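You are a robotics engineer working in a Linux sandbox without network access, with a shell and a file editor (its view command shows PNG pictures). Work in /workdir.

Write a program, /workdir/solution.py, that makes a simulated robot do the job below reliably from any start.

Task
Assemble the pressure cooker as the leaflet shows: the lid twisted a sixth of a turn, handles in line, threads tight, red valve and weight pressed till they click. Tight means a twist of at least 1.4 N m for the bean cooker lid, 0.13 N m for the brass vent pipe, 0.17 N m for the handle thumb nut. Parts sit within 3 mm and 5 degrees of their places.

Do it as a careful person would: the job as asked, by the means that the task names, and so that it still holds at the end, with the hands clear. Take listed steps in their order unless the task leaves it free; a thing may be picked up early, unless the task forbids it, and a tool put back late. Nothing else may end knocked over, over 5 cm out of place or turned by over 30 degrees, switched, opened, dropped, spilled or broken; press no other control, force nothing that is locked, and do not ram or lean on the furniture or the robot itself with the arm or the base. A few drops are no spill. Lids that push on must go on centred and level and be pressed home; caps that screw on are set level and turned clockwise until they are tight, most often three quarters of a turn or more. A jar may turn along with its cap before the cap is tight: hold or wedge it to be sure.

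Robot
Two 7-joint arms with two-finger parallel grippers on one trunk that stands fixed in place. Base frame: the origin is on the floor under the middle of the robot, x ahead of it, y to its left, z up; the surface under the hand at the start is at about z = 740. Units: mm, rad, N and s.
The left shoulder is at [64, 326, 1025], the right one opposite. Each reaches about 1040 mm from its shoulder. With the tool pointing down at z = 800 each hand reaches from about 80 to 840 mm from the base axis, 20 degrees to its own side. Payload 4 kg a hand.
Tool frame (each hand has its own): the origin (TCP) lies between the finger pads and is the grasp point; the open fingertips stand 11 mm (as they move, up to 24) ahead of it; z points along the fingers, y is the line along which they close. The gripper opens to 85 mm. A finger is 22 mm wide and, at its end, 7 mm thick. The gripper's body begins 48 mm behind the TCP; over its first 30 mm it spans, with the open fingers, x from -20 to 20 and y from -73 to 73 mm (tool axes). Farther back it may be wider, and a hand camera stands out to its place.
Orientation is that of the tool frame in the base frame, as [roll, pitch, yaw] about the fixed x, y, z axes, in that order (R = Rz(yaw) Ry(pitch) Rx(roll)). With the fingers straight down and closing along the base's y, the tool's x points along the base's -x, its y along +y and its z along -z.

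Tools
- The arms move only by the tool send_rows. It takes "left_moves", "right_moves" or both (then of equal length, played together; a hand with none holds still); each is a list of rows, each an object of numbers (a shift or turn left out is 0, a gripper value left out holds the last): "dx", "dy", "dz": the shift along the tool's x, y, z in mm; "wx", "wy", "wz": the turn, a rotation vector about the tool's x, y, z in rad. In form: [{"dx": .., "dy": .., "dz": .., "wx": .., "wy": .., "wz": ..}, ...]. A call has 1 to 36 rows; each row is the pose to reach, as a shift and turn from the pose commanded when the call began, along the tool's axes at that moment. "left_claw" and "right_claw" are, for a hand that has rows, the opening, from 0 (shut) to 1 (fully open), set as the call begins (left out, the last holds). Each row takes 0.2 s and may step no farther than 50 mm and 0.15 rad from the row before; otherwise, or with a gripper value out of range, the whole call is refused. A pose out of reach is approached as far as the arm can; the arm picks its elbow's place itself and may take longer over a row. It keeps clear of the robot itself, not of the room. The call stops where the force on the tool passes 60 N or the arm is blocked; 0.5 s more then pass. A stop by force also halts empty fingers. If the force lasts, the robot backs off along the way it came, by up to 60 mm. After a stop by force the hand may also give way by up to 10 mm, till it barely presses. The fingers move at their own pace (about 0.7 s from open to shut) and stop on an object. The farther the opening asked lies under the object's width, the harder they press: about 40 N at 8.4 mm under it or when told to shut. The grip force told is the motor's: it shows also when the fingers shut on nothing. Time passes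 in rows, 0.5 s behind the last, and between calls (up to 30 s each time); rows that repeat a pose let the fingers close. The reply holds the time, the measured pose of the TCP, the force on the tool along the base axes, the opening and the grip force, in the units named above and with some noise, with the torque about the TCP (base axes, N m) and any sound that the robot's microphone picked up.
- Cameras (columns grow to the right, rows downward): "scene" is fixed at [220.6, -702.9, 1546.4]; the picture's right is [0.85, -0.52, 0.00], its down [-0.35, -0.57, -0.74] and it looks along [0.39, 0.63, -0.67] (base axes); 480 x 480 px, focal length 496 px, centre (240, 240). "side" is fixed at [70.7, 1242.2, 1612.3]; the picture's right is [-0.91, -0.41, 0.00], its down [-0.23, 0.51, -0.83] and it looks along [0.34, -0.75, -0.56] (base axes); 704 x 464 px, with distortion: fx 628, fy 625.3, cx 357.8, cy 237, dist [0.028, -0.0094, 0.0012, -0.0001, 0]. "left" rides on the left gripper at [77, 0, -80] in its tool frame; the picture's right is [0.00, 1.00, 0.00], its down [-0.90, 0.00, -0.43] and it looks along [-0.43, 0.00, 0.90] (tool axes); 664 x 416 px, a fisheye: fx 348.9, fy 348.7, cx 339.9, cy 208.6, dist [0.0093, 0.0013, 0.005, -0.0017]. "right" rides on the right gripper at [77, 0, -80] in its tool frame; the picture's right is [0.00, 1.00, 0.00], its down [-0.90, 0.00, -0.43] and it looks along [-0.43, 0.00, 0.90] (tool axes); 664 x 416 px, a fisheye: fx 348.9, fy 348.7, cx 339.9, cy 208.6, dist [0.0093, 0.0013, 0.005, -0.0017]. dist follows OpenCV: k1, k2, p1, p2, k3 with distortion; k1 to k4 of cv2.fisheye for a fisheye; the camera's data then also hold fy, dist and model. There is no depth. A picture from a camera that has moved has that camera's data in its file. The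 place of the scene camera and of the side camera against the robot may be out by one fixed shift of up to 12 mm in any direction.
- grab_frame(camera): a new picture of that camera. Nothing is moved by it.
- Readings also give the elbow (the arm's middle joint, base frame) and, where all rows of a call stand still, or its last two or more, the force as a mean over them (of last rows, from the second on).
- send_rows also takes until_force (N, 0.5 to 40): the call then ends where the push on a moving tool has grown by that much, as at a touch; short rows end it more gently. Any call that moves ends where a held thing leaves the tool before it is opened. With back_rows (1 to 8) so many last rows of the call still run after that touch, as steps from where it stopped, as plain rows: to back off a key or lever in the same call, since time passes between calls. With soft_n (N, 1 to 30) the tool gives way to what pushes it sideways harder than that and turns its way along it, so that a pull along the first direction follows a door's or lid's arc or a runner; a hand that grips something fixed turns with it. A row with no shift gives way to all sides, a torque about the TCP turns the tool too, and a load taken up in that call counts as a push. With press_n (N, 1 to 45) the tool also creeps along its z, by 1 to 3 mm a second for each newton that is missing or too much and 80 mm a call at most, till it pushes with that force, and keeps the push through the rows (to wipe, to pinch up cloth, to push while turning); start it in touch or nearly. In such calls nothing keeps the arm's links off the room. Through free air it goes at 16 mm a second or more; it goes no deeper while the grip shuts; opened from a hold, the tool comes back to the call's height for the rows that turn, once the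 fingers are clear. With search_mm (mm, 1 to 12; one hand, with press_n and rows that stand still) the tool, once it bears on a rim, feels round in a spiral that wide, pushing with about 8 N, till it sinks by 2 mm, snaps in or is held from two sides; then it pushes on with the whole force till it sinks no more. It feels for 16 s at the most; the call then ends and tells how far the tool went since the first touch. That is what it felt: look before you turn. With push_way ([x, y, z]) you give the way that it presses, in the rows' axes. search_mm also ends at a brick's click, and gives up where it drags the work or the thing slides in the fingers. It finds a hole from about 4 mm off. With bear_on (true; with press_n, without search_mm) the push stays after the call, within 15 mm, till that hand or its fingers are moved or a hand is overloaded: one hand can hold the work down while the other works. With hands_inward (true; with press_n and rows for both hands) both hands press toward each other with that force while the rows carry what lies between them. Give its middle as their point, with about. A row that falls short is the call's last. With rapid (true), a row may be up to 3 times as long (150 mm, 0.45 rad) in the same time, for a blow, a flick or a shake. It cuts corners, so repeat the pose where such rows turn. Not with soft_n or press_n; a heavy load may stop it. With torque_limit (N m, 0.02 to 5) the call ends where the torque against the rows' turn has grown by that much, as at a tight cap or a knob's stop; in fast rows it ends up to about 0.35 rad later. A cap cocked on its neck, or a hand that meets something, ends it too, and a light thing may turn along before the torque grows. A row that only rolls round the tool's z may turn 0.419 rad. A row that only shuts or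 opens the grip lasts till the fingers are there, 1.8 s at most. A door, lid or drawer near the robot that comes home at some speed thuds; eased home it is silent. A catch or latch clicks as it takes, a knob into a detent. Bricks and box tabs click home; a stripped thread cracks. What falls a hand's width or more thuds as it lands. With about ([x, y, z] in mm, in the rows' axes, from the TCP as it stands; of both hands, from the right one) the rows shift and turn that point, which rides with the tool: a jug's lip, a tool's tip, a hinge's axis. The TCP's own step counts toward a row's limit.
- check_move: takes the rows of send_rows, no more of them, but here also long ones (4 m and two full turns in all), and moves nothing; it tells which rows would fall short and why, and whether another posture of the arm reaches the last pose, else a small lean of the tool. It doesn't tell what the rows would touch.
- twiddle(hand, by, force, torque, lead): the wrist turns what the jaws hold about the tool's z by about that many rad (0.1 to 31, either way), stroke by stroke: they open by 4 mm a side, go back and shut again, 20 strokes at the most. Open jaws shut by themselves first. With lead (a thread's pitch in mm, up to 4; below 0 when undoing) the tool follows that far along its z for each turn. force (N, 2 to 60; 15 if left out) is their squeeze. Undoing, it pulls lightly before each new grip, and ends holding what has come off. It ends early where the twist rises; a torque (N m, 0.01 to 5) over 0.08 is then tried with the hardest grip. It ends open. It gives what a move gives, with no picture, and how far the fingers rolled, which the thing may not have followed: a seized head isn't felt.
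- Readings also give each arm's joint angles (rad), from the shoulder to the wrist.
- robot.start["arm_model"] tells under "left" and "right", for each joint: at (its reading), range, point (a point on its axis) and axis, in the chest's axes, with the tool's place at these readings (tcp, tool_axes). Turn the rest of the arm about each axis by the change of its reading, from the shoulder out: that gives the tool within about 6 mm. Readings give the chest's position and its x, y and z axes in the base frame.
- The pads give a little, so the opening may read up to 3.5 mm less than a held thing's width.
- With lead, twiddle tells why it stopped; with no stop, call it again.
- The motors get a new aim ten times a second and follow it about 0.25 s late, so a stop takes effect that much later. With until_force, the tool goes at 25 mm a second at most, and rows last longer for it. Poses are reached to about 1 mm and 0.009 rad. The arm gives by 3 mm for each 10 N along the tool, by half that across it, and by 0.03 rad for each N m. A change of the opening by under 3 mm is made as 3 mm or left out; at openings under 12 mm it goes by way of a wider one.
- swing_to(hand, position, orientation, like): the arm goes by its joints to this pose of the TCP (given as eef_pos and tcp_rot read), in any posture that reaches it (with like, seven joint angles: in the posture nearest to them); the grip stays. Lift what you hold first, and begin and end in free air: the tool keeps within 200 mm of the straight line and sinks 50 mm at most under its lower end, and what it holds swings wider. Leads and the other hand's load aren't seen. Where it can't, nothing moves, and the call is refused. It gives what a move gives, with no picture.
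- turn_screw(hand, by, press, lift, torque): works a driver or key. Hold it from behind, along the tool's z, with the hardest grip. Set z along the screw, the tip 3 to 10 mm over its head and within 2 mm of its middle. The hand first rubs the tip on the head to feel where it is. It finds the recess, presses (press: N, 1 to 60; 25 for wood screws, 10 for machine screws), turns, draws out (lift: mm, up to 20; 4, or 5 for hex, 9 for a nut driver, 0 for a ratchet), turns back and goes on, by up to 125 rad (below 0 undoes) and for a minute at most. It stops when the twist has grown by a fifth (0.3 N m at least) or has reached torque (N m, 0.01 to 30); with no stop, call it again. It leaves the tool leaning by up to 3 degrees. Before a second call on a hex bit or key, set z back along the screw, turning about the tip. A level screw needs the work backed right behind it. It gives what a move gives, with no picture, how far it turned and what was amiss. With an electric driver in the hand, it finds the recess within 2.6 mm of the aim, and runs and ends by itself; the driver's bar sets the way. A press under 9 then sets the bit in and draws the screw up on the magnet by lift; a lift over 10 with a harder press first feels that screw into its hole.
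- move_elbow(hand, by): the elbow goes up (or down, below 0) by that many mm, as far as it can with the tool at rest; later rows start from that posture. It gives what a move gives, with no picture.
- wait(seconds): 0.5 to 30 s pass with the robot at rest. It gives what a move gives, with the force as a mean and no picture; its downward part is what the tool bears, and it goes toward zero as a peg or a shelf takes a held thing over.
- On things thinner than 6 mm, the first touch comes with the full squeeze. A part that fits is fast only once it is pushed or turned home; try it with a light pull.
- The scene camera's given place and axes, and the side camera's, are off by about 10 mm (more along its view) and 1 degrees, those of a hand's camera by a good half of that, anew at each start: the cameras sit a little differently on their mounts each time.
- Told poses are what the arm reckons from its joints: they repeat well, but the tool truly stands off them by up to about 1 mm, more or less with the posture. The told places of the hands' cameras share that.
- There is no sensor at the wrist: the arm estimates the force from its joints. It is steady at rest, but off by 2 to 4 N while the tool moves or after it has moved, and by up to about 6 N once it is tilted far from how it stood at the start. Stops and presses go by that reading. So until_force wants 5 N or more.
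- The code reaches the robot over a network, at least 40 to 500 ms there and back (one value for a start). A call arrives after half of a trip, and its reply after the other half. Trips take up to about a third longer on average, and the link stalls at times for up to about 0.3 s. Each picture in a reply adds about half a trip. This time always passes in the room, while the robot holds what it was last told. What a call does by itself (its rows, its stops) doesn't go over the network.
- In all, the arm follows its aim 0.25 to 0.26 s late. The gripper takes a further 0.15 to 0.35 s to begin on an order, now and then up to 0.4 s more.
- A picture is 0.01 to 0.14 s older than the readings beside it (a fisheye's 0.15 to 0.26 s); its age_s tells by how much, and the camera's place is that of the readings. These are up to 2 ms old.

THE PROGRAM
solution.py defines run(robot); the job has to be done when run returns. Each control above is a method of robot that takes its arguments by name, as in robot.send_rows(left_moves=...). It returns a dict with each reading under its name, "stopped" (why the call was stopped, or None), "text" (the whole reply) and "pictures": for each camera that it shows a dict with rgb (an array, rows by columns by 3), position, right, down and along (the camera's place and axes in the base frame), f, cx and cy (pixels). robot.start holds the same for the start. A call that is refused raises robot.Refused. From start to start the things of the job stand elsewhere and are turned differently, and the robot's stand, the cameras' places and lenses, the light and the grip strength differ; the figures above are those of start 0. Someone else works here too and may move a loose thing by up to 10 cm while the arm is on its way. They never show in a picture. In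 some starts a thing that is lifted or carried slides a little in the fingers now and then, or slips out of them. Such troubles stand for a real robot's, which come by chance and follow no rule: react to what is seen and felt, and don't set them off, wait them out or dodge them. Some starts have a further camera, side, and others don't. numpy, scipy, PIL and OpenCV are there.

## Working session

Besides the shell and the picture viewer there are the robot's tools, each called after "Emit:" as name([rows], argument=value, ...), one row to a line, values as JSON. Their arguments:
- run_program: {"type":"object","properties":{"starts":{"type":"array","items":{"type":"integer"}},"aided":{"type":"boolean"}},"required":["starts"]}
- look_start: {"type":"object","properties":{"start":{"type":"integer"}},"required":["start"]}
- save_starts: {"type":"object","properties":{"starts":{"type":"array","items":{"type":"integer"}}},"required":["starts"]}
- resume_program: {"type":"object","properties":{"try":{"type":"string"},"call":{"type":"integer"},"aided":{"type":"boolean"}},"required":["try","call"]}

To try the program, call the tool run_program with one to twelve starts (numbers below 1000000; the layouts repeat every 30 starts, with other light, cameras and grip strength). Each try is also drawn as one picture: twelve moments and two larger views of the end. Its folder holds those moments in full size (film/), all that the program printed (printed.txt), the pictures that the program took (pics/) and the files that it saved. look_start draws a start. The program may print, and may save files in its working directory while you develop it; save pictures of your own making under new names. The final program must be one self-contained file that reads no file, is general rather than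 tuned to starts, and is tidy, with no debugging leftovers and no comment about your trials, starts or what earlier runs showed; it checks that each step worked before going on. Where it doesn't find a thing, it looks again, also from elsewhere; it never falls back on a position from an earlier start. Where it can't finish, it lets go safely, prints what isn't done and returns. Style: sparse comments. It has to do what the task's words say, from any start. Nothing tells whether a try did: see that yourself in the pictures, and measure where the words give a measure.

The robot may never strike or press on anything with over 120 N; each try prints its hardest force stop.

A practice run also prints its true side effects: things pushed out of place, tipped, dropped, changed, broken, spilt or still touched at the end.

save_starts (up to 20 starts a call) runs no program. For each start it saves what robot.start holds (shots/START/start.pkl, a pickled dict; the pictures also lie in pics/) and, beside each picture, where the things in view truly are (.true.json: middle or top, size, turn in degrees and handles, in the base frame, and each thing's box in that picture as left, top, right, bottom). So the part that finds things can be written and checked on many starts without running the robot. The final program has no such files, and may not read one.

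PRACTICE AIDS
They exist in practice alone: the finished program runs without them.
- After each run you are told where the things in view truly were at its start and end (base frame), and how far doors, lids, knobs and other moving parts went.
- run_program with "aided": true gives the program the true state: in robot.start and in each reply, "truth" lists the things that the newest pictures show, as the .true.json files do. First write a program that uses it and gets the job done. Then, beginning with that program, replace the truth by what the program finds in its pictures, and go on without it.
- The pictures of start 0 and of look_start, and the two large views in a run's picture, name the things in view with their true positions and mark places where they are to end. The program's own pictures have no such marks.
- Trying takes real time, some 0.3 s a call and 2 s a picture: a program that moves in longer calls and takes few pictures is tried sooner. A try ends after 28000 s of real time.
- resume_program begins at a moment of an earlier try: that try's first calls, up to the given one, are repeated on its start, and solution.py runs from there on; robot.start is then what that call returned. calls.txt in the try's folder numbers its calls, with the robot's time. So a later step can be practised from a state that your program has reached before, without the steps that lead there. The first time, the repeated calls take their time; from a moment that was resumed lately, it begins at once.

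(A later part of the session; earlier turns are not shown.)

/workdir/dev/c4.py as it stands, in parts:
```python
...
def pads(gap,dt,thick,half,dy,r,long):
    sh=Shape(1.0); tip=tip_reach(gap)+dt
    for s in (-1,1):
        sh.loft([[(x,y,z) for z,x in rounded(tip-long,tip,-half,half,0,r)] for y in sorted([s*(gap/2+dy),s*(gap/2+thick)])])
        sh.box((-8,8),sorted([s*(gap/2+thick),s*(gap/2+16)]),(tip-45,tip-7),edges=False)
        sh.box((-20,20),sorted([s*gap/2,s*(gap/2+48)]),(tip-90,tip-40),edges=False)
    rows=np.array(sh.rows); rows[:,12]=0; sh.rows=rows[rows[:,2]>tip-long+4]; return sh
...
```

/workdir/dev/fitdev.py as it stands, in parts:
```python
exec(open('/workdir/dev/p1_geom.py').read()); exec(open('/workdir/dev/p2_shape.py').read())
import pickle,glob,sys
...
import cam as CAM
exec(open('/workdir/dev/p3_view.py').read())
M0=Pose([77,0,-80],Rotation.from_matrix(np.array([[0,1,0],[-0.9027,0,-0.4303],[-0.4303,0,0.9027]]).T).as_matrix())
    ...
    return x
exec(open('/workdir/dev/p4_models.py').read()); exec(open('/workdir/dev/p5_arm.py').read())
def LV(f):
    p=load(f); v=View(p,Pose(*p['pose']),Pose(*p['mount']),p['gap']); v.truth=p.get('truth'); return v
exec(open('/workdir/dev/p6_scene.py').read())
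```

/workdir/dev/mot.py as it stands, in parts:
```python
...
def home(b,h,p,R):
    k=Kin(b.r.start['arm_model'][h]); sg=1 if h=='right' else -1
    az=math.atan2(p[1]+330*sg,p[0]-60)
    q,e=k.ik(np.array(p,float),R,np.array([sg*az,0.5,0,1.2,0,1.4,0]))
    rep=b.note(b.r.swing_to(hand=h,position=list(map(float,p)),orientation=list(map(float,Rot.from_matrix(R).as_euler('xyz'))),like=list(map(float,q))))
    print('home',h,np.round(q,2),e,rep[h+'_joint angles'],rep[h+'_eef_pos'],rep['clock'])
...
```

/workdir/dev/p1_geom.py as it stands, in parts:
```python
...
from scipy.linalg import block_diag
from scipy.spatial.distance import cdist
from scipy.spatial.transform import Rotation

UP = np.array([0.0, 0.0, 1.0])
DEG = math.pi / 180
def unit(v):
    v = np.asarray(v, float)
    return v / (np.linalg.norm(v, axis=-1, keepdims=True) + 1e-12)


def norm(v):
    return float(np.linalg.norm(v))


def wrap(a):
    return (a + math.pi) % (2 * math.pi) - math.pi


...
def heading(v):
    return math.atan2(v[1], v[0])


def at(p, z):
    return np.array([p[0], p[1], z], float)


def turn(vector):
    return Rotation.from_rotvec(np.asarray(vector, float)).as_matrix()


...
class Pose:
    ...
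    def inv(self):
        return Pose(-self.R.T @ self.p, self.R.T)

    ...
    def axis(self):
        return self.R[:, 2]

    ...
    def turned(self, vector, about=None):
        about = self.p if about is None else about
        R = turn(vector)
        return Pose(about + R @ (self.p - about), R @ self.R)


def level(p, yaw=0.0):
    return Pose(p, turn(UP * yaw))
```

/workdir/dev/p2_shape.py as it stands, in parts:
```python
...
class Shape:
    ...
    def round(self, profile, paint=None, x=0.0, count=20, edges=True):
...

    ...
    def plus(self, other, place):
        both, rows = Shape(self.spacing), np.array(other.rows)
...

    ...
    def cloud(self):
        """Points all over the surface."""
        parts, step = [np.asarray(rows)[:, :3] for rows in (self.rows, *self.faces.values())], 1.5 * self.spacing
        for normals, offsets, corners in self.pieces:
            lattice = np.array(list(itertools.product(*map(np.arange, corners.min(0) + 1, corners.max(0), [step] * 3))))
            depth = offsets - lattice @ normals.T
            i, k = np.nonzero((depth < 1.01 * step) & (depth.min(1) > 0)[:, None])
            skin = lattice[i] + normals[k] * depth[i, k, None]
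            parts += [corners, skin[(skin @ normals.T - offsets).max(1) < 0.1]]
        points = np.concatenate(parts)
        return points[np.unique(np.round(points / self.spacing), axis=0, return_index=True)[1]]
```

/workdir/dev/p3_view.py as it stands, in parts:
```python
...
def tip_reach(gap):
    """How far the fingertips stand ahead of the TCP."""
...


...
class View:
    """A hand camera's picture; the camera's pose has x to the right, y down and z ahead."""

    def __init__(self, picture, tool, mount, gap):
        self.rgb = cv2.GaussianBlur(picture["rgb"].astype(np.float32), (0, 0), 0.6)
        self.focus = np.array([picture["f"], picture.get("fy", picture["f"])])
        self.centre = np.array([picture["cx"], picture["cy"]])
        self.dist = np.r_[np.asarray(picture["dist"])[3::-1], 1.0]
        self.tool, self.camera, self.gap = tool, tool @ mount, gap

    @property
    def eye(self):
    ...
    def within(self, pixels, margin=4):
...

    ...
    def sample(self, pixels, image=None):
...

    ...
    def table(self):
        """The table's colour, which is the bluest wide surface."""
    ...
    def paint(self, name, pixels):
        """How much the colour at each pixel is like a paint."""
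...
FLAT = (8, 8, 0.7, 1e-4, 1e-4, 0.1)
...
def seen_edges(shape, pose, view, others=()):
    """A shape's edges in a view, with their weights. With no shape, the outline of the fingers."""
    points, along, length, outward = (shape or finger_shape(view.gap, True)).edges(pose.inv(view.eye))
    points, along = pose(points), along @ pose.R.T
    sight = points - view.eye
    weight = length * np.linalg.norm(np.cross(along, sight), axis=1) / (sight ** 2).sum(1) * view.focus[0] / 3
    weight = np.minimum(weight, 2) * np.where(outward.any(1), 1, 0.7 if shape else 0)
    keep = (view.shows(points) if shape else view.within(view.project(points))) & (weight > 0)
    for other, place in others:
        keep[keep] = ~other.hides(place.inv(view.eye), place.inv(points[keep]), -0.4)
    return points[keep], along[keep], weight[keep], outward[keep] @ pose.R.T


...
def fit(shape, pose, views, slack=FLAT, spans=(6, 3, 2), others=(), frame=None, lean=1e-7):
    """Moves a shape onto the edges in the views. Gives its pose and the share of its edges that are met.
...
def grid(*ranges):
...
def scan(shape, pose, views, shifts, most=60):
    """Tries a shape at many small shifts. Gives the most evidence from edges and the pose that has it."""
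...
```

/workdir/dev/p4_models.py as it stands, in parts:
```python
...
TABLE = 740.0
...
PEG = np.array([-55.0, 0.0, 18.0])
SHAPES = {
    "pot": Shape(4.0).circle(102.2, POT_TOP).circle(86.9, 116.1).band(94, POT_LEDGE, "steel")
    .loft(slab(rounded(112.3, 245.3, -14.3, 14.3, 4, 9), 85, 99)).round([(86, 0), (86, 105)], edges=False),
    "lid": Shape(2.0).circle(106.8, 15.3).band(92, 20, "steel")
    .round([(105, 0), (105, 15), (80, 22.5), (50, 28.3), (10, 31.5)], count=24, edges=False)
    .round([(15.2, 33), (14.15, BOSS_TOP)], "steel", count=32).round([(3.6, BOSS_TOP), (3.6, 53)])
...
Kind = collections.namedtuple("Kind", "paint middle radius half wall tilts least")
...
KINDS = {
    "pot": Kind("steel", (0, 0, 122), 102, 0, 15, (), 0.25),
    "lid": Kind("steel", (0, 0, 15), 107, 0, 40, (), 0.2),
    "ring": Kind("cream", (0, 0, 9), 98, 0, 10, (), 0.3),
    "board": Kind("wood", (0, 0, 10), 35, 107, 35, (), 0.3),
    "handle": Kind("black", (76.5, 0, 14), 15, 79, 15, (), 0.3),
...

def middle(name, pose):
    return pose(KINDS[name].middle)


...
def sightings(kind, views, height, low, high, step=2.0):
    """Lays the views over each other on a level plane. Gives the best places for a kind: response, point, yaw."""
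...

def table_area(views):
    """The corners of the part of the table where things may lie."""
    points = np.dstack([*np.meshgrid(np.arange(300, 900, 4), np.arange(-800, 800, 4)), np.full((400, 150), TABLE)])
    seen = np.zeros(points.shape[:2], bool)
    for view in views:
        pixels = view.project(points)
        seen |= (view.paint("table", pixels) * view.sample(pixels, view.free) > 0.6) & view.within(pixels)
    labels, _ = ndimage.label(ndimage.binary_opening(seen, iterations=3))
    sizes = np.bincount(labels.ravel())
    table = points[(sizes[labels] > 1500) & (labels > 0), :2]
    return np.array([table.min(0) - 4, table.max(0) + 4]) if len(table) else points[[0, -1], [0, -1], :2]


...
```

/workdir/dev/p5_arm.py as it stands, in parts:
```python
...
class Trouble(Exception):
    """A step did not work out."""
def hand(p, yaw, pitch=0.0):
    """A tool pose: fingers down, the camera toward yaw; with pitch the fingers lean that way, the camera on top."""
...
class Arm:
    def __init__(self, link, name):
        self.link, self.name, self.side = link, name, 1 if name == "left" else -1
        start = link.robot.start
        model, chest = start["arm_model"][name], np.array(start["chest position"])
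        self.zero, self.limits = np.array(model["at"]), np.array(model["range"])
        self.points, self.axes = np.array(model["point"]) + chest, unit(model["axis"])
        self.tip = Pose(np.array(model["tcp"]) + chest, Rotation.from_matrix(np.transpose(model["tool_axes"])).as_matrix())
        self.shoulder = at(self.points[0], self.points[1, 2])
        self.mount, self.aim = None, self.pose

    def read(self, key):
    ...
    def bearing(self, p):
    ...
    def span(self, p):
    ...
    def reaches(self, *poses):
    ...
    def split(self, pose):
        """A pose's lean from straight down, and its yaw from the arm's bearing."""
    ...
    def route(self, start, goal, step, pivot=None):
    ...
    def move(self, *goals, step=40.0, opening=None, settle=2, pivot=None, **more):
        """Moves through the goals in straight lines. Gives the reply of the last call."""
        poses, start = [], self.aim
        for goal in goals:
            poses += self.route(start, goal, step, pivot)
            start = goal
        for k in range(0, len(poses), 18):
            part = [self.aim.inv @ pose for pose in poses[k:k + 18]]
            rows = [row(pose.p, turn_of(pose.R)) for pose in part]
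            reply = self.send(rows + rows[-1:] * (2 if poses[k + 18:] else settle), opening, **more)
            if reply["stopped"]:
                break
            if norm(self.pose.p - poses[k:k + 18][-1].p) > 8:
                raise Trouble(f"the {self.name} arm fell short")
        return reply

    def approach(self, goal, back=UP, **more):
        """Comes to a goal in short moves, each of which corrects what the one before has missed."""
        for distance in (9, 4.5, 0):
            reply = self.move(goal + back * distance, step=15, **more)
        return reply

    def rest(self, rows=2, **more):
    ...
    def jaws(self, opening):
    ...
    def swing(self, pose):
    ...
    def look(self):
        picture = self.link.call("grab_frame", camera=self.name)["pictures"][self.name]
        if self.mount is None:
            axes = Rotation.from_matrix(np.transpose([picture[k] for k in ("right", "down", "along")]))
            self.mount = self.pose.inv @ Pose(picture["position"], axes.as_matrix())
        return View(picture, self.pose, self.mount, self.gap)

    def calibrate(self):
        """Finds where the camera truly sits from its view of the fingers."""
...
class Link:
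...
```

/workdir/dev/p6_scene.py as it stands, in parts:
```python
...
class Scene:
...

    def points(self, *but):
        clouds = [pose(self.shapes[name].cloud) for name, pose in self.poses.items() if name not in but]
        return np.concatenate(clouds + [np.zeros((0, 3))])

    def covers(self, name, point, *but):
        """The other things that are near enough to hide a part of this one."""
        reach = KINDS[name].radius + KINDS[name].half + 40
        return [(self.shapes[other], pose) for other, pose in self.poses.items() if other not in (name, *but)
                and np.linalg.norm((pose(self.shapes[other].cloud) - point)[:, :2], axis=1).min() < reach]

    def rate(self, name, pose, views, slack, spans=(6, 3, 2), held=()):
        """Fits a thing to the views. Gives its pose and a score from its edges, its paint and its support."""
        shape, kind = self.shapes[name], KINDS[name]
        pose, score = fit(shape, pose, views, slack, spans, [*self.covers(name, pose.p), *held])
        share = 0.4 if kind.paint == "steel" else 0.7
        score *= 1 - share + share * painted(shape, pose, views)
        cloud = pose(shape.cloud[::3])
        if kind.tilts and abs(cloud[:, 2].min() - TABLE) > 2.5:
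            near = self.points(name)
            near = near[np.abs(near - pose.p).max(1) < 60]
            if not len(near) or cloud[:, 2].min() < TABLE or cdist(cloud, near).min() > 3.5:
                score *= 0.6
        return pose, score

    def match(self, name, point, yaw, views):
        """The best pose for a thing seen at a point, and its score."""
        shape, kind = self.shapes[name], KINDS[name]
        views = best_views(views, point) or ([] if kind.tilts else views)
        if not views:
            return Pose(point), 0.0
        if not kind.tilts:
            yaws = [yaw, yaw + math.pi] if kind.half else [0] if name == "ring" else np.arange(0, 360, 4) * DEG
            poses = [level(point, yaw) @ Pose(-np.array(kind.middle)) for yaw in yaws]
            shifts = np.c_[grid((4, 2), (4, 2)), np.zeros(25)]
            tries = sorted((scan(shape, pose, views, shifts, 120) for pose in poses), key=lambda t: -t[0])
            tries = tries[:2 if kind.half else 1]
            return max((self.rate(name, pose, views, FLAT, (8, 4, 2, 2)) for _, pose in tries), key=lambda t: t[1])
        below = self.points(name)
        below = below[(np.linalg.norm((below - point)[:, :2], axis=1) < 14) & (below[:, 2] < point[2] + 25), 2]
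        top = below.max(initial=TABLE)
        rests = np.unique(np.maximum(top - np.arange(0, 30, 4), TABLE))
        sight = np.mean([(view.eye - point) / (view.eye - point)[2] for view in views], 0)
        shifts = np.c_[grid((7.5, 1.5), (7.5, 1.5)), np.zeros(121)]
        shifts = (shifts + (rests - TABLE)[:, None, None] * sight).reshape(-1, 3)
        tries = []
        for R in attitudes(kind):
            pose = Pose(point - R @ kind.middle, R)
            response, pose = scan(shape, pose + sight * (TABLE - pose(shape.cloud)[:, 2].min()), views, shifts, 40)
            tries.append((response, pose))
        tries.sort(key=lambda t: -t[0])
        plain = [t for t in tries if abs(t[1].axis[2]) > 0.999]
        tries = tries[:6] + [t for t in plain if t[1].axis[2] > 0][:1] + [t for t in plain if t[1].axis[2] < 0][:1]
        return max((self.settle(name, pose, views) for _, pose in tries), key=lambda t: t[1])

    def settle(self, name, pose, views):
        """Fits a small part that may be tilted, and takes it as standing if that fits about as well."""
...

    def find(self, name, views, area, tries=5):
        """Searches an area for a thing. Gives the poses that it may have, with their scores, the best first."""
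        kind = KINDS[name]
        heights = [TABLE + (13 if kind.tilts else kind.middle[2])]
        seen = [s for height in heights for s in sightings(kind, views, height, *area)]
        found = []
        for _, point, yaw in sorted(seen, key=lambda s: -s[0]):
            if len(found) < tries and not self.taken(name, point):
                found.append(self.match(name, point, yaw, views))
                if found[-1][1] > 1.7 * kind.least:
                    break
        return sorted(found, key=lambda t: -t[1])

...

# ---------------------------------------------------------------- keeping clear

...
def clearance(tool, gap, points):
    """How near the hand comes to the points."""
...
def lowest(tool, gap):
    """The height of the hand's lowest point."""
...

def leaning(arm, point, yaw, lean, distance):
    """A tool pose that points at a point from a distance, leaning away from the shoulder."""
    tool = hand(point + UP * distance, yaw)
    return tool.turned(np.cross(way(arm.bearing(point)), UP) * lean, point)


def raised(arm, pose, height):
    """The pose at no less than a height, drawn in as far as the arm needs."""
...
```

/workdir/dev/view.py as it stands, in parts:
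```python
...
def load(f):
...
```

```bash
cd /workdir && export OMP_NUM_THREADS=1 && python3 - <<'E'
s=open('dev/p1_geom.py').read()
s=s.replace("from scipy.spatial.distance import cdist\n","from scipy.spatial import cKDTree\n")
s=s.replace('''def turn(vector):''','''def around(p, reach):
    return np.array([p[:2] - reach, p[:2] + reach])


def nearest(points, others):
    return cKDTree(others).query(points)[0].min() if len(others) else math.inf


def turn(vector):''')
open('dev/p1_geom.py','w').write(s)

s=open('dev/p2_shape.py').read()
old=s[s.index('        parts, step = [np.asarray(rows)'):]
s=s.replace(old,'''        parts = [np.asarray(rows)[:, :3] for rows in (self.rows, *self.faces.values())]
        for normals, offsets, corners in self.pieces:
            step = np.clip(np.ptp(corners, axis=0).max() / 12, 2.2, 4.5)
            lattice = np.array(list(itertools.product(*map(np.arange, corners.min(0) + 1, corners.max(0), [step] * 3))))
            depth = offsets - lattice @ normals.T
            i, k = np.nonzero((depth < 1.01 * step) & (depth.min(1) > 0)[:, None])
            skin = lattice[i] + normals[k] * depth[i, k, None]
            parts += [corners, skin[(skin @ normals.T - offsets).max(1) < 0.1]]
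        points = np.concatenate(parts)
        return points[np.unique(np.round(points / self.spacing), axis=0, return_index=True)[1]]
''')
open('dev/p2_shape.py','w').write(s)

s=open('dev/p4_models.py').read()
s=s.replace('''def table_area(views):
    """The corners of the part of the table where things may lie."""''','''def table_area(views, glare=256):
    """The corners of the table's near part. What is brighter than glare counts as table too."""''')
s=s.replace('''        seen |= (view.paint("table", pixels) * view.sample(pixels, view.free) > 0.6) & view.within(pixels)''',
'''        like = (view.paint("table", pixels) > 0.6) | (view.sample(pixels)[..., 1:].min(2) > glare)
        seen |= like & (view.sample(pixels, view.free) > 0.9) & view.within(pixels)''')
s=s.replace('"lid": Kind("steel", (0, 0, 15), 107, 0, 40, (), 0.2)','"lid": Kind("steel", (0, 0, 15), 107, 0, 40, (), 0.15)')
s=s.replace('''def middle(name, pose):''','''SMALL = [name for name, kind in KINDS.items() if kind.tilts]


def middle(name, pose):''')
s=s.replace("}\n\n\nSMALL","}\nSMALL")
open('dev/p4_models.py','w').write(s)

s=open('dev/p5_arm.py').read()
s=s.replace('''        self.mount, self.aim = None, self.pose
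''','''        self.home = hand([430, self.side * 460, 1080], self.side * 0.3)
        self.mount, self.load, self.trimmed, self.aim = None, None, False, self.pose
''')
s=s.replace('''            raise Trouble(f"the {self.name} arm fell short")
        return reply
''','''            raise Trouble(f"the {self.name} arm fell short")
        return reply

    def go(self, *goals, **more):
        """A move through free air."""
        stopped = self.move(*goals, **more)["stopped"]
        if stopped:
            raise Trouble(f"the {self.name} arm was stopped: {stopped}")
''')
s=s.replace('''    def approach(self, goal, back=UP, **more):
        """Comes to a goal in short moves, each of which corrects what the one before has missed."""
        for distance in (9, 4.5, 0):
            reply = self.move(goal + back * distance, step=15, **more)
        return reply
''','''    def approach(self, goal):
        """Comes down to a goal in short moves, each of which corrects what the one before has missed."""
        for height in (9, 4.5, 0):
            self.go(goal + UP * height, step=15)
''')
open('dev/p5_arm.py','w').write(s)

s=open('dev/p6_scene.py').read()
s=s.replace('''    def points(self, *but):
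        clouds = [pose(self.shapes[name].cloud) for name, pose in self.poses.items() if name not in but]
        return np.concatenate(clouds + [np.zeros((0, 3))])

    def covers(self, name, point, *but):
        """The other things that are near enough to hide a part of this one."""
        reach = KINDS[name].radius + KINDS[name].half + 40
        return [(self.shapes[other], pose) for other, pose in self.poses.items() if other not in (name, *but)
                and np.linalg.norm((pose(self.shapes[other].cloud) - point)[:, :2], axis=1).min() < reach]

    def rate(self, name, pose, views, slack, spans=(6, 3, 2), held=()):
        """Fits a thing to the views. Gives its pose and a score from its edges, its paint and its support."""
        shape, kind = self.shapes[name], KINDS[name]
        pose, score = fit(shape, pose, views, slack, spans, [*self.covers(name, pose.p), *held])
''','''    def cloud(self, name):
        return self.poses[name](self.shapes[name].cloud)

    def points(self, but=None):
        return np.concatenate([np.zeros((0, 3))] + [self.cloud(name) for name in self.poses if name != but])

    def attach(self, name, host):
        self.shapes[host] = self.shapes[host].plus(self.shapes[name], self.poses[host].inv @ self.poses.pop(name))

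    def covers(self, name, point):
        """The other things that are near enough to hide a part of this one."""
        reach = KINDS[name].radius + KINDS[name].half + 40
        return [(self.shapes[other], pose) for other, pose in self.poses.items()
                if other != name and np.linalg.norm((self.cloud(other) - point)[:, :2], axis=1).min() < reach]

    def burdens(self, name):
        """The small parts that lie on a large one."""
        return [other for other in SMALL if other in self.poses and name not in SMALL
                and nearest(self.cloud(other)[:, :2], self.cloud(name)[:, :2]) < 3]

    def rate(self, name, pose, views, slack=FLAT, spans=(8, 4, 2, 2)):
        """Fits a thing to the views. Gives its pose and a score from its edges, its paint and its support."""
        shape, kind = self.shapes[name], KINDS[name]
        pose, score = fit(shape, pose, views, slack, spans, self.covers(name, pose.p))
''')
s=s.replace('''            near = near[np.abs(near - pose.p).max(1) < 60]
            if not len(near) or cloud[:, 2].min() < TABLE or cdist(cloud, near).min() > 3.5:
''','''            if cloud[:, 2].min() < TABLE or nearest(cloud, near[np.abs(near - pose.p).max(1) < 60]) > 3.5:
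''')
s=s.replace("self.rate(name, pose, views, FLAT, (8, 4, 2, 2)) for","self.rate(name, pose, views) for")
old=s[s.index("    def find(self"):s.index("# ---------------------------------------------------------------- keeping clear")]
s=s.replace(old,'''    def find(self, name, views, area, tries=5, height=None):
        """Searches an area for a thing. Gives the poses that it may have, with their scores, the best first."""
        kind, found = KINDS[name], []
        height = height or TABLE + (13 if kind.tilts else kind.middle[2])
        for _, point, yaw in sorted(sightings(kind, views, height, *area), key=lambda s: -s[0]):
            if len(found) < tries and not self.taken(name, point):
                found.append(self.match(name, point, yaw, views))
                if found[-1][1] > 1.7 * kind.least:
                    break
        return sorted(found, key=lambda t: -t[1])

    def taken(self, name, point):
        """Whether what shows at a point is some other thing."""
        for other, pose in self.poses.items():
            x, y, z = pose.inv(point) - KINDS[other].middle
            off = math.hypot(max(abs(x) - KINDS[other].half, 0), y, z * (other in SMALL))
            if name in SMALL and other not in (name, "ring", "board") and off < KINDS[other].radius and z < 15:
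                return True
            if {name, other} == {"ring", "lid"} and off < 40:
                return True
        return False


''')
s=s.replace('''def leaning(arm''','''class Obstacles:
    def __init__(self, points):
        self.points, self.tree = points, cKDTree(points)

    def room(self, tool, gap, load=None, floor=TABLE):
        """How near a hand and its load come to the obstacles or the floor."""
        near = self.points[np.abs(self.points - tool([0, 0, -120]))[:, :2].max(1) < 210]
        room = min(clearance(tool, gap, near), lowest(tool, gap) - floor)
        if load:
            cloud = SHAPES[load.name].cloud
            cloud = (tool @ load.pose)(cloud[::len(cloud) // 300])
            room = min(room, cloud[:, 2].min() - floor, self.tree.query(cloud, distance_upper_bound=60)[0].min())
        return room


def leaning(arm''')
open('dev/p6_scene.py','w').write(s)

s=open('dev/p3_view.py').read()
s=s.replace("def __init__(self, picture, tool, mount, gap):","def __init__(self, picture, tool, mount, gap, load=None):")
s=s.replace("        self.tool, self.camera, self.gap = tool, tool @ mount, gap\n","""        self.tool, self.camera, self.gap = tool, tool @ mount, gap
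        self.held = [(SHAPES[load.name], tool @ load.pose)] if load else []
""")
s=s.replace("    for other, place in others:\n","    for other, place in (o for o in (*others, *view.held) if o[0] is not shape):\n")
open('dev/p3_view.py','w').write(s)
s=open('dev/p5_arm.py').read()
s=s.replace("return View(picture, self.pose, self.mount, self.gap)","return View(picture, self.pose, self.mount, self.gap, self.load)")
open('dev/p5_arm.py','w').write(s)
E
cat > dev/p7_look.py <<'E'


# ---------------------------------------------------------------- moving about and looking

SWEEP = {"left": ((640, 520), (480, 330), (640, 150)), "right": ((480, -60), (640, -240), (480, -400), (620, -560))}


class Lookout:
    def __init__(self, robot):
        link = Link(robot)
        self.left, self.right = self.arms = Arm(link, "left"), Arm(link, "right")
        self.scene, self.table, self.views = Scene(), None, []

    def travel(self, arm, goal, opening=None, alone=True):
        """Moves over the things to a pose in free air."""
        if alone:
            self.park(self.right if arm is self.left else self.left)
        obstacles, gap = Obstacles(self.scene.points()), max(arm.gap, opening or 0)
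        for height in np.arange(min(arm.aim.p[2], goal.p[2]), 1085, 20):
            stops = raised(arm, arm.aim, height), raised(arm, goal, height)
            if all(obstacles.room(pose, gap, arm.load, TABLE + 20) > 20 for pose in [stops[0], *arm.route(*stops, 25)]):
                break
        arm.go(*stops, goal, opening=opening, step=30 if arm.load else 45)

    def park(self, arm):
        if norm(arm.aim.p - arm.home.p) > 5:
            self.travel(arm, arm.home, alone=False)
            arm.swing(arm.home)

    def sweep(self, twist=0.0):
        """Looks over the whole table; with a twist, from other places."""
        views = {}
        for arm in self.arms:
            for x, y in SWEEP[arm.name]:
                pose = hand([x - 100 * abs(twist), y - 150 * twist, 1060], twist, 25 * DEG)
                self.travel(arm, pose, None if arm.load else 85)
                views[arm.look()] = arm
        return views

    def search(self, name, views):
        """The poses at which a thing may be seen on the table or, if it is small, on the lid."""
        scene, kind = self.scene, KINDS[name]
        found = scene.find(name, views, table_area(views, 245))
        if name == "washer" and "board" in scene.poses:
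            pose, score = scene.match(name, scene.poses["board"](PEG), 0, views)
            found.append((pose, 2 * score))
        if name in SMALL and "lid" in scene.poses and found[:1] and found[0][1] < 1.5 * kind.least:
            lid = scene.poses["lid"].p
            found += scene.find(name, views, around(lid, 100), 3, lid[2] + 38)
        return sorted((t for t in found if t[1] > 0.4 * kind.least), key=lambda t: -t[1])

    def survey(self):
        """Finds all things, and on the way how the cameras sit."""
        for arm in self.arms:
            arm.swing(arm.home)
        for arm in self.arms:
            if not (arm.calibrate() or arm.calibrate()):
                raise Trouble(f"the {arm.name} camera does not show the fingers")
        views = self.sweep()
        self.table = table_area(views)
        for name, kind in KINDS.items():
            for view, arm in views.items():
                view.camera = view.tool @ arm.mount
            found = self.search(name, list(views))
            sure = found and found[0][1] > max(1.2 * kind.least, 1.6 * max([t[1] for t in found[1:]], default=0))
            if sure:
                self.scene.poses[name] = found[0][0]
            if not sure or name in ("lid", "ring"):
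                self.locate(name, {"lid": self.left, "ring": self.right}.get(name), leads=[t[0] for t in found])

    def inspect(self, arm, point, distance):
        """Views a point from three sides."""
        obstacles, views = Obstacles(self.scene.points()), []
        yaws = np.array([-90, 0, 90]) * DEG * (1 if arm.split(arm.aim)[1] < 0 else -1)
        for yaw in yaws + arm.bearing(point):
            for extra, lean in itertools.product((0, 25, 55, 90, 130, 180), (0, 8, 16, 24, 32, 40)):
                pose = leaning(arm, point, yaw, lean * DEG, distance + extra)
                if arm.reaches(pose) and obstacles.room(pose, arm.gap if arm.load else 85, arm.load) > 21:
                    self.travel(arm, pose, None if arm.load else 85)
                    views.append(arm.look())
                    break
        return views

    def examine(self, name, guess, arm, spot):
        """Looks closely where a thing should be. Gives its pose or None, and other places where it may be."""
        scene, kind = self.scene, KINDS[name]
        scene.poses[name], cloud = guess, guess(scene.shapes[name].cloud)
        point, centre = middle(name, guess), (cloud.min(0) + cloud.max(0)) / 2
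        arm = arm or min(self.arms, key=lambda a: a.span(point))
        if spot is not None:
            views = self.inspect(arm, guess(spot), 45)
        else:
            views = self.inspect(arm, at(centre, point[2]), 70 if name in SMALL else 150)
        del scene.poses[name]
        if len(views) < 2:
            return None, []
        if name in SMALL:
            found = [scene.settle(name, guess, views), *scene.find(name, views, around(point, 18), 2, point[2])]
        else:
            found = [scene.rate(name, guess, views), scene.match(name, point, guess.yaw, views)]
        pose, score = max(found, key=lambda t: t[1])
        if score > kind.least and scene.holds_still(name, pose, views[-1], score):
            if not arm.trimmed and name in ("lid", "ring"):
                pose = fit(SHAPES[name], pose, views, FLAT, (6, 4, 2, 2), lean=0.005)[0]
                arm.mount, arm.trimmed = views[0].tool.inv @ views[0].camera, True
            self.views = views
            return pose, []
        found = scene.find(name, views[-2:], around(point, 130), 4, None if name in SMALL else point[2])
        return None, [pose for pose, score in found if score > 0.6 * kind.least]

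    def locate(self, name, arm=None, spot=None, leads=None):
        """Finds a thing exactly: where it was, else near there, else anywhere on the table."""
        leads = leads or [pose for other, pose in self.scene.poses.items() if other == name]
        for twist in (0.45, -0.45, None):
            tried = []
            while leads and len(tried) < 6:
                tried.append(leads.pop(0))
                pose, more = self.examine(name, tried[-1], arm, spot)
                if pose:
                    self.scene.poses[name] = pose
                    return pose
                leads = [p for p in more if sum(norm(p.p - t.p) < 12 for t in tried) < 2][:2] + leads
            if twist:
                leads = [pose for pose, _ in self.search(name, list(self.sweep(twist)))]
                arm = arm if arm and arm.load else None
        raise Trouble(f"the {name} was not found")
E
python3 - <<'E'
s=open('/workdir/dev/p6_scene.py').read()
s=s.replace('''    def find(self, name''','''    def holds_still(self, name, pose, view, score):
        """Whether a later view shows a thing at its pose, or is too much hidden to tell."""
        shape = self.shapes[name]
        seen = seen_edges(shape, pose, view, self.covers(name, pose.p))[2].sum()
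        return seen < 12 or self.rate(name, pose, [view], (1, 1, 0.1, 1e-4, 1e-4, 1e-3), (3, 2))[1] > 0.45 * score

    def find(self, name''')
open('/workdir/dev/p6_scene.py','w').write(s)
E
cat > dev/p8_handle.py <<'E'


# ---------------------------------------------------------------- gripping

# How a thing is gripped: its width there, the heights between which the pads bear on it, the height of the
# fingertips when it is taken from straight above, and how far from its axis that is, along and across the jaws.
Hold = collections.namedtuple("Hold", "width low high tips along across")
HOLDS = {
    "pot": Hold(15, 113, 123, 89, 0, 94), "ring": Hold(10, 0, 9.5, 2.5, 0, 93), "lid": Hold(7.2, 41.5, 53, 43.2, 0, 0),
    "handle": Hold(29.8, 0, 17.6, 2.5, 30, 0), "weight": Hold(31.6, 13.8, 27.5, 9, 0, 0),
    "valve": Hold(17.5, 7.4, 17.7, 9.5, 0, 0), "pipe": Hold(19, 0, 14, 2.5, 0, 0),
    "washer": Hold(22.4, 0, 2.7, -5, 0, 0), "nut": Hold(24.4, 0, 11.8, 2.5, 0, 0),
}
Load = collections.namedtuple("Load", "name pose")
Plan = collections.namedtuple("Plan", "arm grip opening")


def righted(name, pose):
    """The same pose with its axis upward, if the thing looks alike from both ends."""
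    if name in ("nut", "washer") and pose.axis[2] < 0:
        return pose.turned(pose.R[:, 0] * math.pi, middle(name, pose))
    return pose


def pad_frames(name):
    """The places of the jaws' middle on a thing, with y along the line of closing."""
    hold = HOLDS[name]
    for yaw in np.arange(0, 360, 180 if name == "handle" else 15) * DEG:
        for across in {hold.across, -hold.across}:
            yield level([hold.along, 0, 0], yaw) @ hand([0, across, 0], 0)


def plain_grips(name, pose):
    hold = HOLDS[name]
    tips = max(hold.tips, TABLE + 0.5 - pose.p[2])
    if pose.tilt < 4 * DEG:
        for frame in pad_frames(name):
            yield level(pose.p, pose.yaw) @ (frame + UP * (tips + tip_reach(hold.width)))


def leaning_grips(name, pose):
    """Tool poses that hold a thing across its axis, each with the depth at which it lies between the pads."""
    hold = HOLDS[name]
    tip, band = tip_reach(hold.width), np.linspace(hold.low, hold.high, 7)[:, None] * UP
    if pose.tilt > 4 * DEG and name in SMALL and pose.tilt < 176 * DEG:
        pose = Pose(pose.p, turn(UP * heading(pose.axis)) @ turn([0, pose.tilt, 0]))
    for frame in pad_frames(name):
        y, line = pose.R @ frame.R[:, 1], pose(frame.p + band)
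        down = unit(y * y[2] - UP)
        for pitch in np.arange(-40, 60, 5) * DEG if abs(y[2]) < 0.3 else ():
            R = np.c_[np.cross(y, down), y, down] @ turn([0, pitch, 0])
            for x, depth in itertools.product((-5, 0, 5), (0, 2, 4, 6, 9)):
                tool = Pose(line[3] - R @ [x, 0, tip - depth], R)
                q = (line - tool.p) @ R
                deep = np.clip(np.minimum(11 - np.abs(q[:, 0]), tip - q[:, 2]), 0, 6).mean()
                if deep > 0.12 * (hold.high - hold.low) and lowest(tool, hold.width + 14) > TABLE + 1.2:
                    yield tool, deep


def landings(name, held):
    """The pitches of the hand at which a load can be set down, and whether it then stands."""
    lean = math.atan2(held.axis[0], -held.axis[2])
    for tilt in {"nut": (0, 180), "washer": (0, 180)}.get(name, (0, 90, -90) if name in SMALL else (0,)):
        tool = hand(UP, 0, wrap(lean - tilt * DEG))
        bottom = (tool @ held)(SHAPES[name].cloud[::3])[:, 2].min()
        if -41 * DEG < wrap(lean - tilt * DEG) < 61 * DEG and lowest(tool, HOLDS[name].width + 14) > bottom + 0.3:
            yield wrap(lean - tilt * DEG), abs(tilt) != 90
        elif name == "washer" and abs(wrap(lean - tilt * DEG)) < 0.2:
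            yield wrap(lean - tilt * DEG), True


def way_in(grip):
    """The way from which a grip is approached: as nearly from above as the jaws allow."""
    y = grip.R[:, 1]
    return unit(UP - y * y[2])


class Handler(Lookout):
    def __init__(self, robot):
        super().__init__(robot)
        self.reserved = np.zeros((0, 3))

    def best_grip(self, name, choices):
        """The best of the choices (worth, arm, tool pose) that is in reach and has room, or None."""
        width, plans = HOLDS[name].width, []
        others, own = Obstacles(self.scene.points(name)), Obstacles(self.scene.cloud(name))
        for worth, arm, grip in sorted(choices, key=lambda c: -c[0]):
            if plans and worth + 14 < max(plan[0] for plan in plans) or len(plans) > 60:
                break
            if not arm.reaches(grip, grip + UP * 25):
                continue
            for slack, opening in (2, width + 16), (0, width + 8):
                room = min(others.room(grip, gap, floor=0) for gap in (width, opening))
                if room > 1.2 and (name != "lid" or own.room(grip, opening) > 0.8):
                    above = min(others.room(grip + way_in(grip) * rise, opening) for rise in (20, 45, 80, 120))
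                    if above > 2:
                        plans.append((worth + slack + 1.5 * min(room, above, 8), Plan(arm, grip, opening)))
        return max(plans, key=lambda plan: plan[0])[1] if plans else None

    def plan_take(self, name, seats):
        """A grip from straight above with which a thing can be brought to one of its seats."""
        pose = self.scene.poses[name] = righted(name, self.scene.poses[name])
        choices = [(-arm.span(grip.p) / 40 - 2 * abs(arm.split(grip)[1]), arm, grip)
                   for grip in plain_grips(name, pose) for arm in self.arms
                   if arm.reaches(grip) and self.best_seat(arm, grip.inv @ pose, seats)]
        return self.best_grip(name, choices)

    @staticmethod
    def best_seat(arm, held, seats):
        """Of the poses that a load may be given, the one that the arm reaches with most ease, or None."""
        for seat in sorted(seats, key=lambda s: arm.span((s @ held.inv).p) + 30 * abs(arm.split(s @ held.inv)[1])):
            if arm.reaches(seat @ held.inv, seat @ held.inv + UP * 45):
                return seat
        return None

    def plan_shift(self, name):
        """A grip with which a thing can be set down elsewhere, standing if that can be."""
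        pose = self.scene.poses[name] = righted(name, self.scene.poses[name])
        arms = [arm for arm in self.arms if arm.span(pose.p) < 950]
        if name == "washer" and pose.tilt < 4 * DEG:
            return self.best_grip(name, [(0, arm, grip) for grip in plain_grips(name, pose) for arm in arms])
        choices = []
        for grip, deep in leaning_grips(name, pose):
            ends = [100 * stands - 8 * abs(pitch) for pitch, stands in landings(name, grip.inv @ pose)]
            if ends:
                worth = max(ends) + 6 * deep - 8 * math.acos(-grip.axis[2]) - 30 * abs(grip.R[2, 1])
                choices += [(worth - arm.span(grip.p) / 40 - abs(arm.split(grip)[1]), arm, grip) for arm in arms]
        return self.best_grip(name, choices)

    def reach_for(self, name, planner):
        """Plans a grip, has that arm look at the thing, plans anew and shuts the jaws on it. Gives the arm."""
        scene, looked = self.scene, None
        if name not in scene.poses:
            self.locate(name)
        for _ in range(6):
            plan = planner()
            if plan is None and looked:
                raise Trouble(f"no grip on the {name} was found")
            if plan is None or plan.arm is not looked:
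                looked = plan.arm if plan else min(self.arms, key=lambda a: a.span(scene.poses[name].p))
                self.locate(name, looked)
                continue
            arm, grip, opening = plan
            known, back = scene.poses[name], way_in(grip)
            self.travel(arm, raised(arm, grip + back * 45, 0), opening)
            view, score = arm.look(), scene.rate(name, known, self.views, spans=(2,))[1]
            if not scene.holds_still(name, known, view, score):
                looked = None
                continue
            pose = scene.rate(name, known, [*self.views, view], (1, 1, 0.5, 1e-4, 1e-4, 1e-3), (3, 2))[0]
            grip += pose.p - known.p
            arm.go(grip + back * 25, step=15)
            if arm.move(grip, step=4, until_force=9)["stopped"] and norm(arm.pose.p - grip.p) > 2.5:
                raise Trouble(f"the fingers met something on their way to the {name}")
            if not -3.6 < arm.jaws(0) - HOLDS[name].width < 3.6:
                raise Trouble(f"the jaws missed the {name}")
            held, centre = arm.pose.inv @ pose, (grip.inv @ pose).p[1]
            arm.load = Load(name, held + np.array([0, centre - held.p[1], 0]))
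            del scene.poses[name]
            return arm
        raise Trouble(f"the {name} did not stay in its place")

    def pick(self, name, planner):
        for other in self.scene.burdens(name) if name in self.scene.poses else ():
            self.shift(other)
        arm = self.reach_for(name, planner)
        arm.go(arm.aim + way_in(arm.aim) * 20, raised(arm, arm.aim + way_in(arm.aim) * 45, 0), step=10)
        if not self.holds(arm):
            raise Trouble(f"the {name} slipped out")
        return arm

    @staticmethod
    def holds(arm):
        return arm.load is not None and arm.gap > HOLDS[arm.load.name].width - 4.5

    def check_load(self, arm):
        """Sees how far the load has slid or tipped between the pads."""
        name, held = arm.load
        view, shape = arm.look(), SHAPES[name]
        slack = {"ring": (2, 0.3, 3, 0.03, 0.03, 1e-4), "lid": (0.5, 0.1, 3, 0.01, 0.02, 0.05),
                 "handle": (0.5, 0.05, 3, 1e-4, 0.02, 0.003)}.get(name, (0.03, 0.03, 3, 1e-4, 0.002, 1e-4))
        pose = scan(shape, arm.pose @ held, [view], np.arange(-11, 2.1, 0.5)[:, None] * UP)[1]
        pose, score = fit(shape, pose, [view], slack, (4, 3, 2), frame=arm.pose.R)
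        if not self.holds(arm) or score < 0.2:
            raise Trouble(f"the {name} is not held as it was taken")
        arm.load = Load(name, arm.pose.inv @ pose)
        return arm.load.pose

    def places(self, arm, takers):
        """Tool poses that set the load down in a free place where a taker reaches it, the best first."""
        name, held = arm.load
        cloud, taken = SHAPES[name].cloud, cKDTree(np.r_[self.scene.points(), self.reserved][:, :2])
        spots = grid((300, 15), (750, 15)) + [600, 0]
        spans = np.array([np.linalg.norm(spots - a.shoulder[:2], axis=1) for a in (arm, *takers)])
        strain = np.abs(spans[0] - 500) / 8 + np.maximum(spans[1:].min(0) - 600, 0)
        strain += np.linalg.norm(spots - arm.aim.p[:2], axis=1) / 15
        for pitch, stands in sorted(landings(name, held), key=lambda t: (not t[1], abs(t[0]))):
            ranked = []
            for yaw in np.arange(0, 360, 30) * DEG:
                tool = hand([0, 0, 0], yaw, pitch)
                outline = (tool @ held)(cloud)
                tool -= at(middle(name, tool @ held), outline[:, 2].min() - TABLE)
                outline = (tool @ held)(cloud[::len(cloud) // (12 if name in SMALL else 150)])[:, :2] + spots[:, None]
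                inside = np.minimum(outline - self.table[0], self.table[1] - outline).min((1, 2))
                good = np.flatnonzero((inside > 12) & (spans[0] < 720) & (spans[1:].min(0) < 680))
                free = np.minimum(taken.query(outline[good], distance_upper_bound=90)[0].min(1), 2 * inside[good])
                bearings = np.arctan2(*(spots[good] - arm.shoulder[:2]).T[::-1])
                slant = np.abs(wrap(yaw - bearings))
                slant = 10 * slant if stands else 40 * np.abs(slant - math.pi / 2)
                costs = strain[good] + slant - 2 * np.minimum(free, 80 if name in SMALL else 35)
                ranked += [(cost, tool + at(spots[k], 0)) for cost, k, f in zip(costs, good, free) if f > 8]
            yield from (tool for _, tool in sorted(ranked, key=lambda t: t[0])[:1500])

    def put(self, arm, takers=None):
        """Sets the load down on the table."""
        name, held = arm.load
        obstacles, opening = Obstacles(self.scene.points()), HOLDS[name].width + 14
        for tool in self.places(arm, takers or [arm]):
            if arm.reaches(tool, tool + UP * 50) and all(
                    obstacles.room(tool + UP * rise, opening, arm.load, 0) > 7 for rise in (0, 40, 80)):
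                break
        else:
            raise Trouble(f"there is no free place for the {name}")
        self.travel(arm, tool + UP * 35)
        arm.go(tool + UP * 14, step=10)
        arm.move(tool - UP * 3, step=2, until_force=5, settle=0)
        self.release(arm, opening, tool @ held)

    def release(self, arm, opening, pose):
        self.scene.poses[arm.load.name], arm.load = pose, None
        arm.jaws(opening)
        arm.go(arm.aim + UP * 20, raised(arm, arm.aim + UP * 50, 0), step=12)

    def shift(self, name, takers=None):
        self.put(self.pick(name, lambda: self.plan_shift(name)), takers)

    def fetch(self, name, seats):
        """Takes a thing from straight above, after standing it up within reach if need be. Gives the arm."""
        upright = next(plain_grips(name, Pose(UP * 900))).inv @ Pose(UP * 900)
        takers = [arm for arm in self.arms if self.best_seat(arm, upright, seats)] or self.arms
        for _ in range(6):
            arm = self.pick(name, lambda: self.plan_take(name, seats) or self.plan_shift(name))
            seat = self.best_seat(arm, arm.load.pose, seats)
            if seat and self.is_plain(arm.load):
                return arm
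            self.put(arm, takers)
        raise Trouble(f"the {name} could not be stood up")

    @staticmethod
    def is_plain(load):
        hold, tool = HOLDS[load.name], load.pose.inv
        tips = tool.p[2] - tip_reach(hold.width)
        return tool.axis[2] < -0.997 and hold.tips - 1.6 < tips < max(hold.tips, 0) + 2.5

    def recover(self):
        """Frees the hands after a step has gone wrong."""
        for arm in self.arms:
            arm.rest()
            if arm.load and self.holds(arm) and arm.load.name != "pot":
                arm.move(raised(arm, arm.aim + UP * 40, 0), step=10, until_force=25)
                self.put(arm)
            elif norm(arm.aim.p - arm.home.p) > 5:
                arm.load = None
                arm.jaws(min(85, max(arm.gap + 14, 30)))
                arm.move(arm.aim + UP * 20, raised(arm, arm.aim + UP * 60, 0), step=10)
        for arm in self.arms:
            self.park(arm)
E
```

```text
(no output)
```

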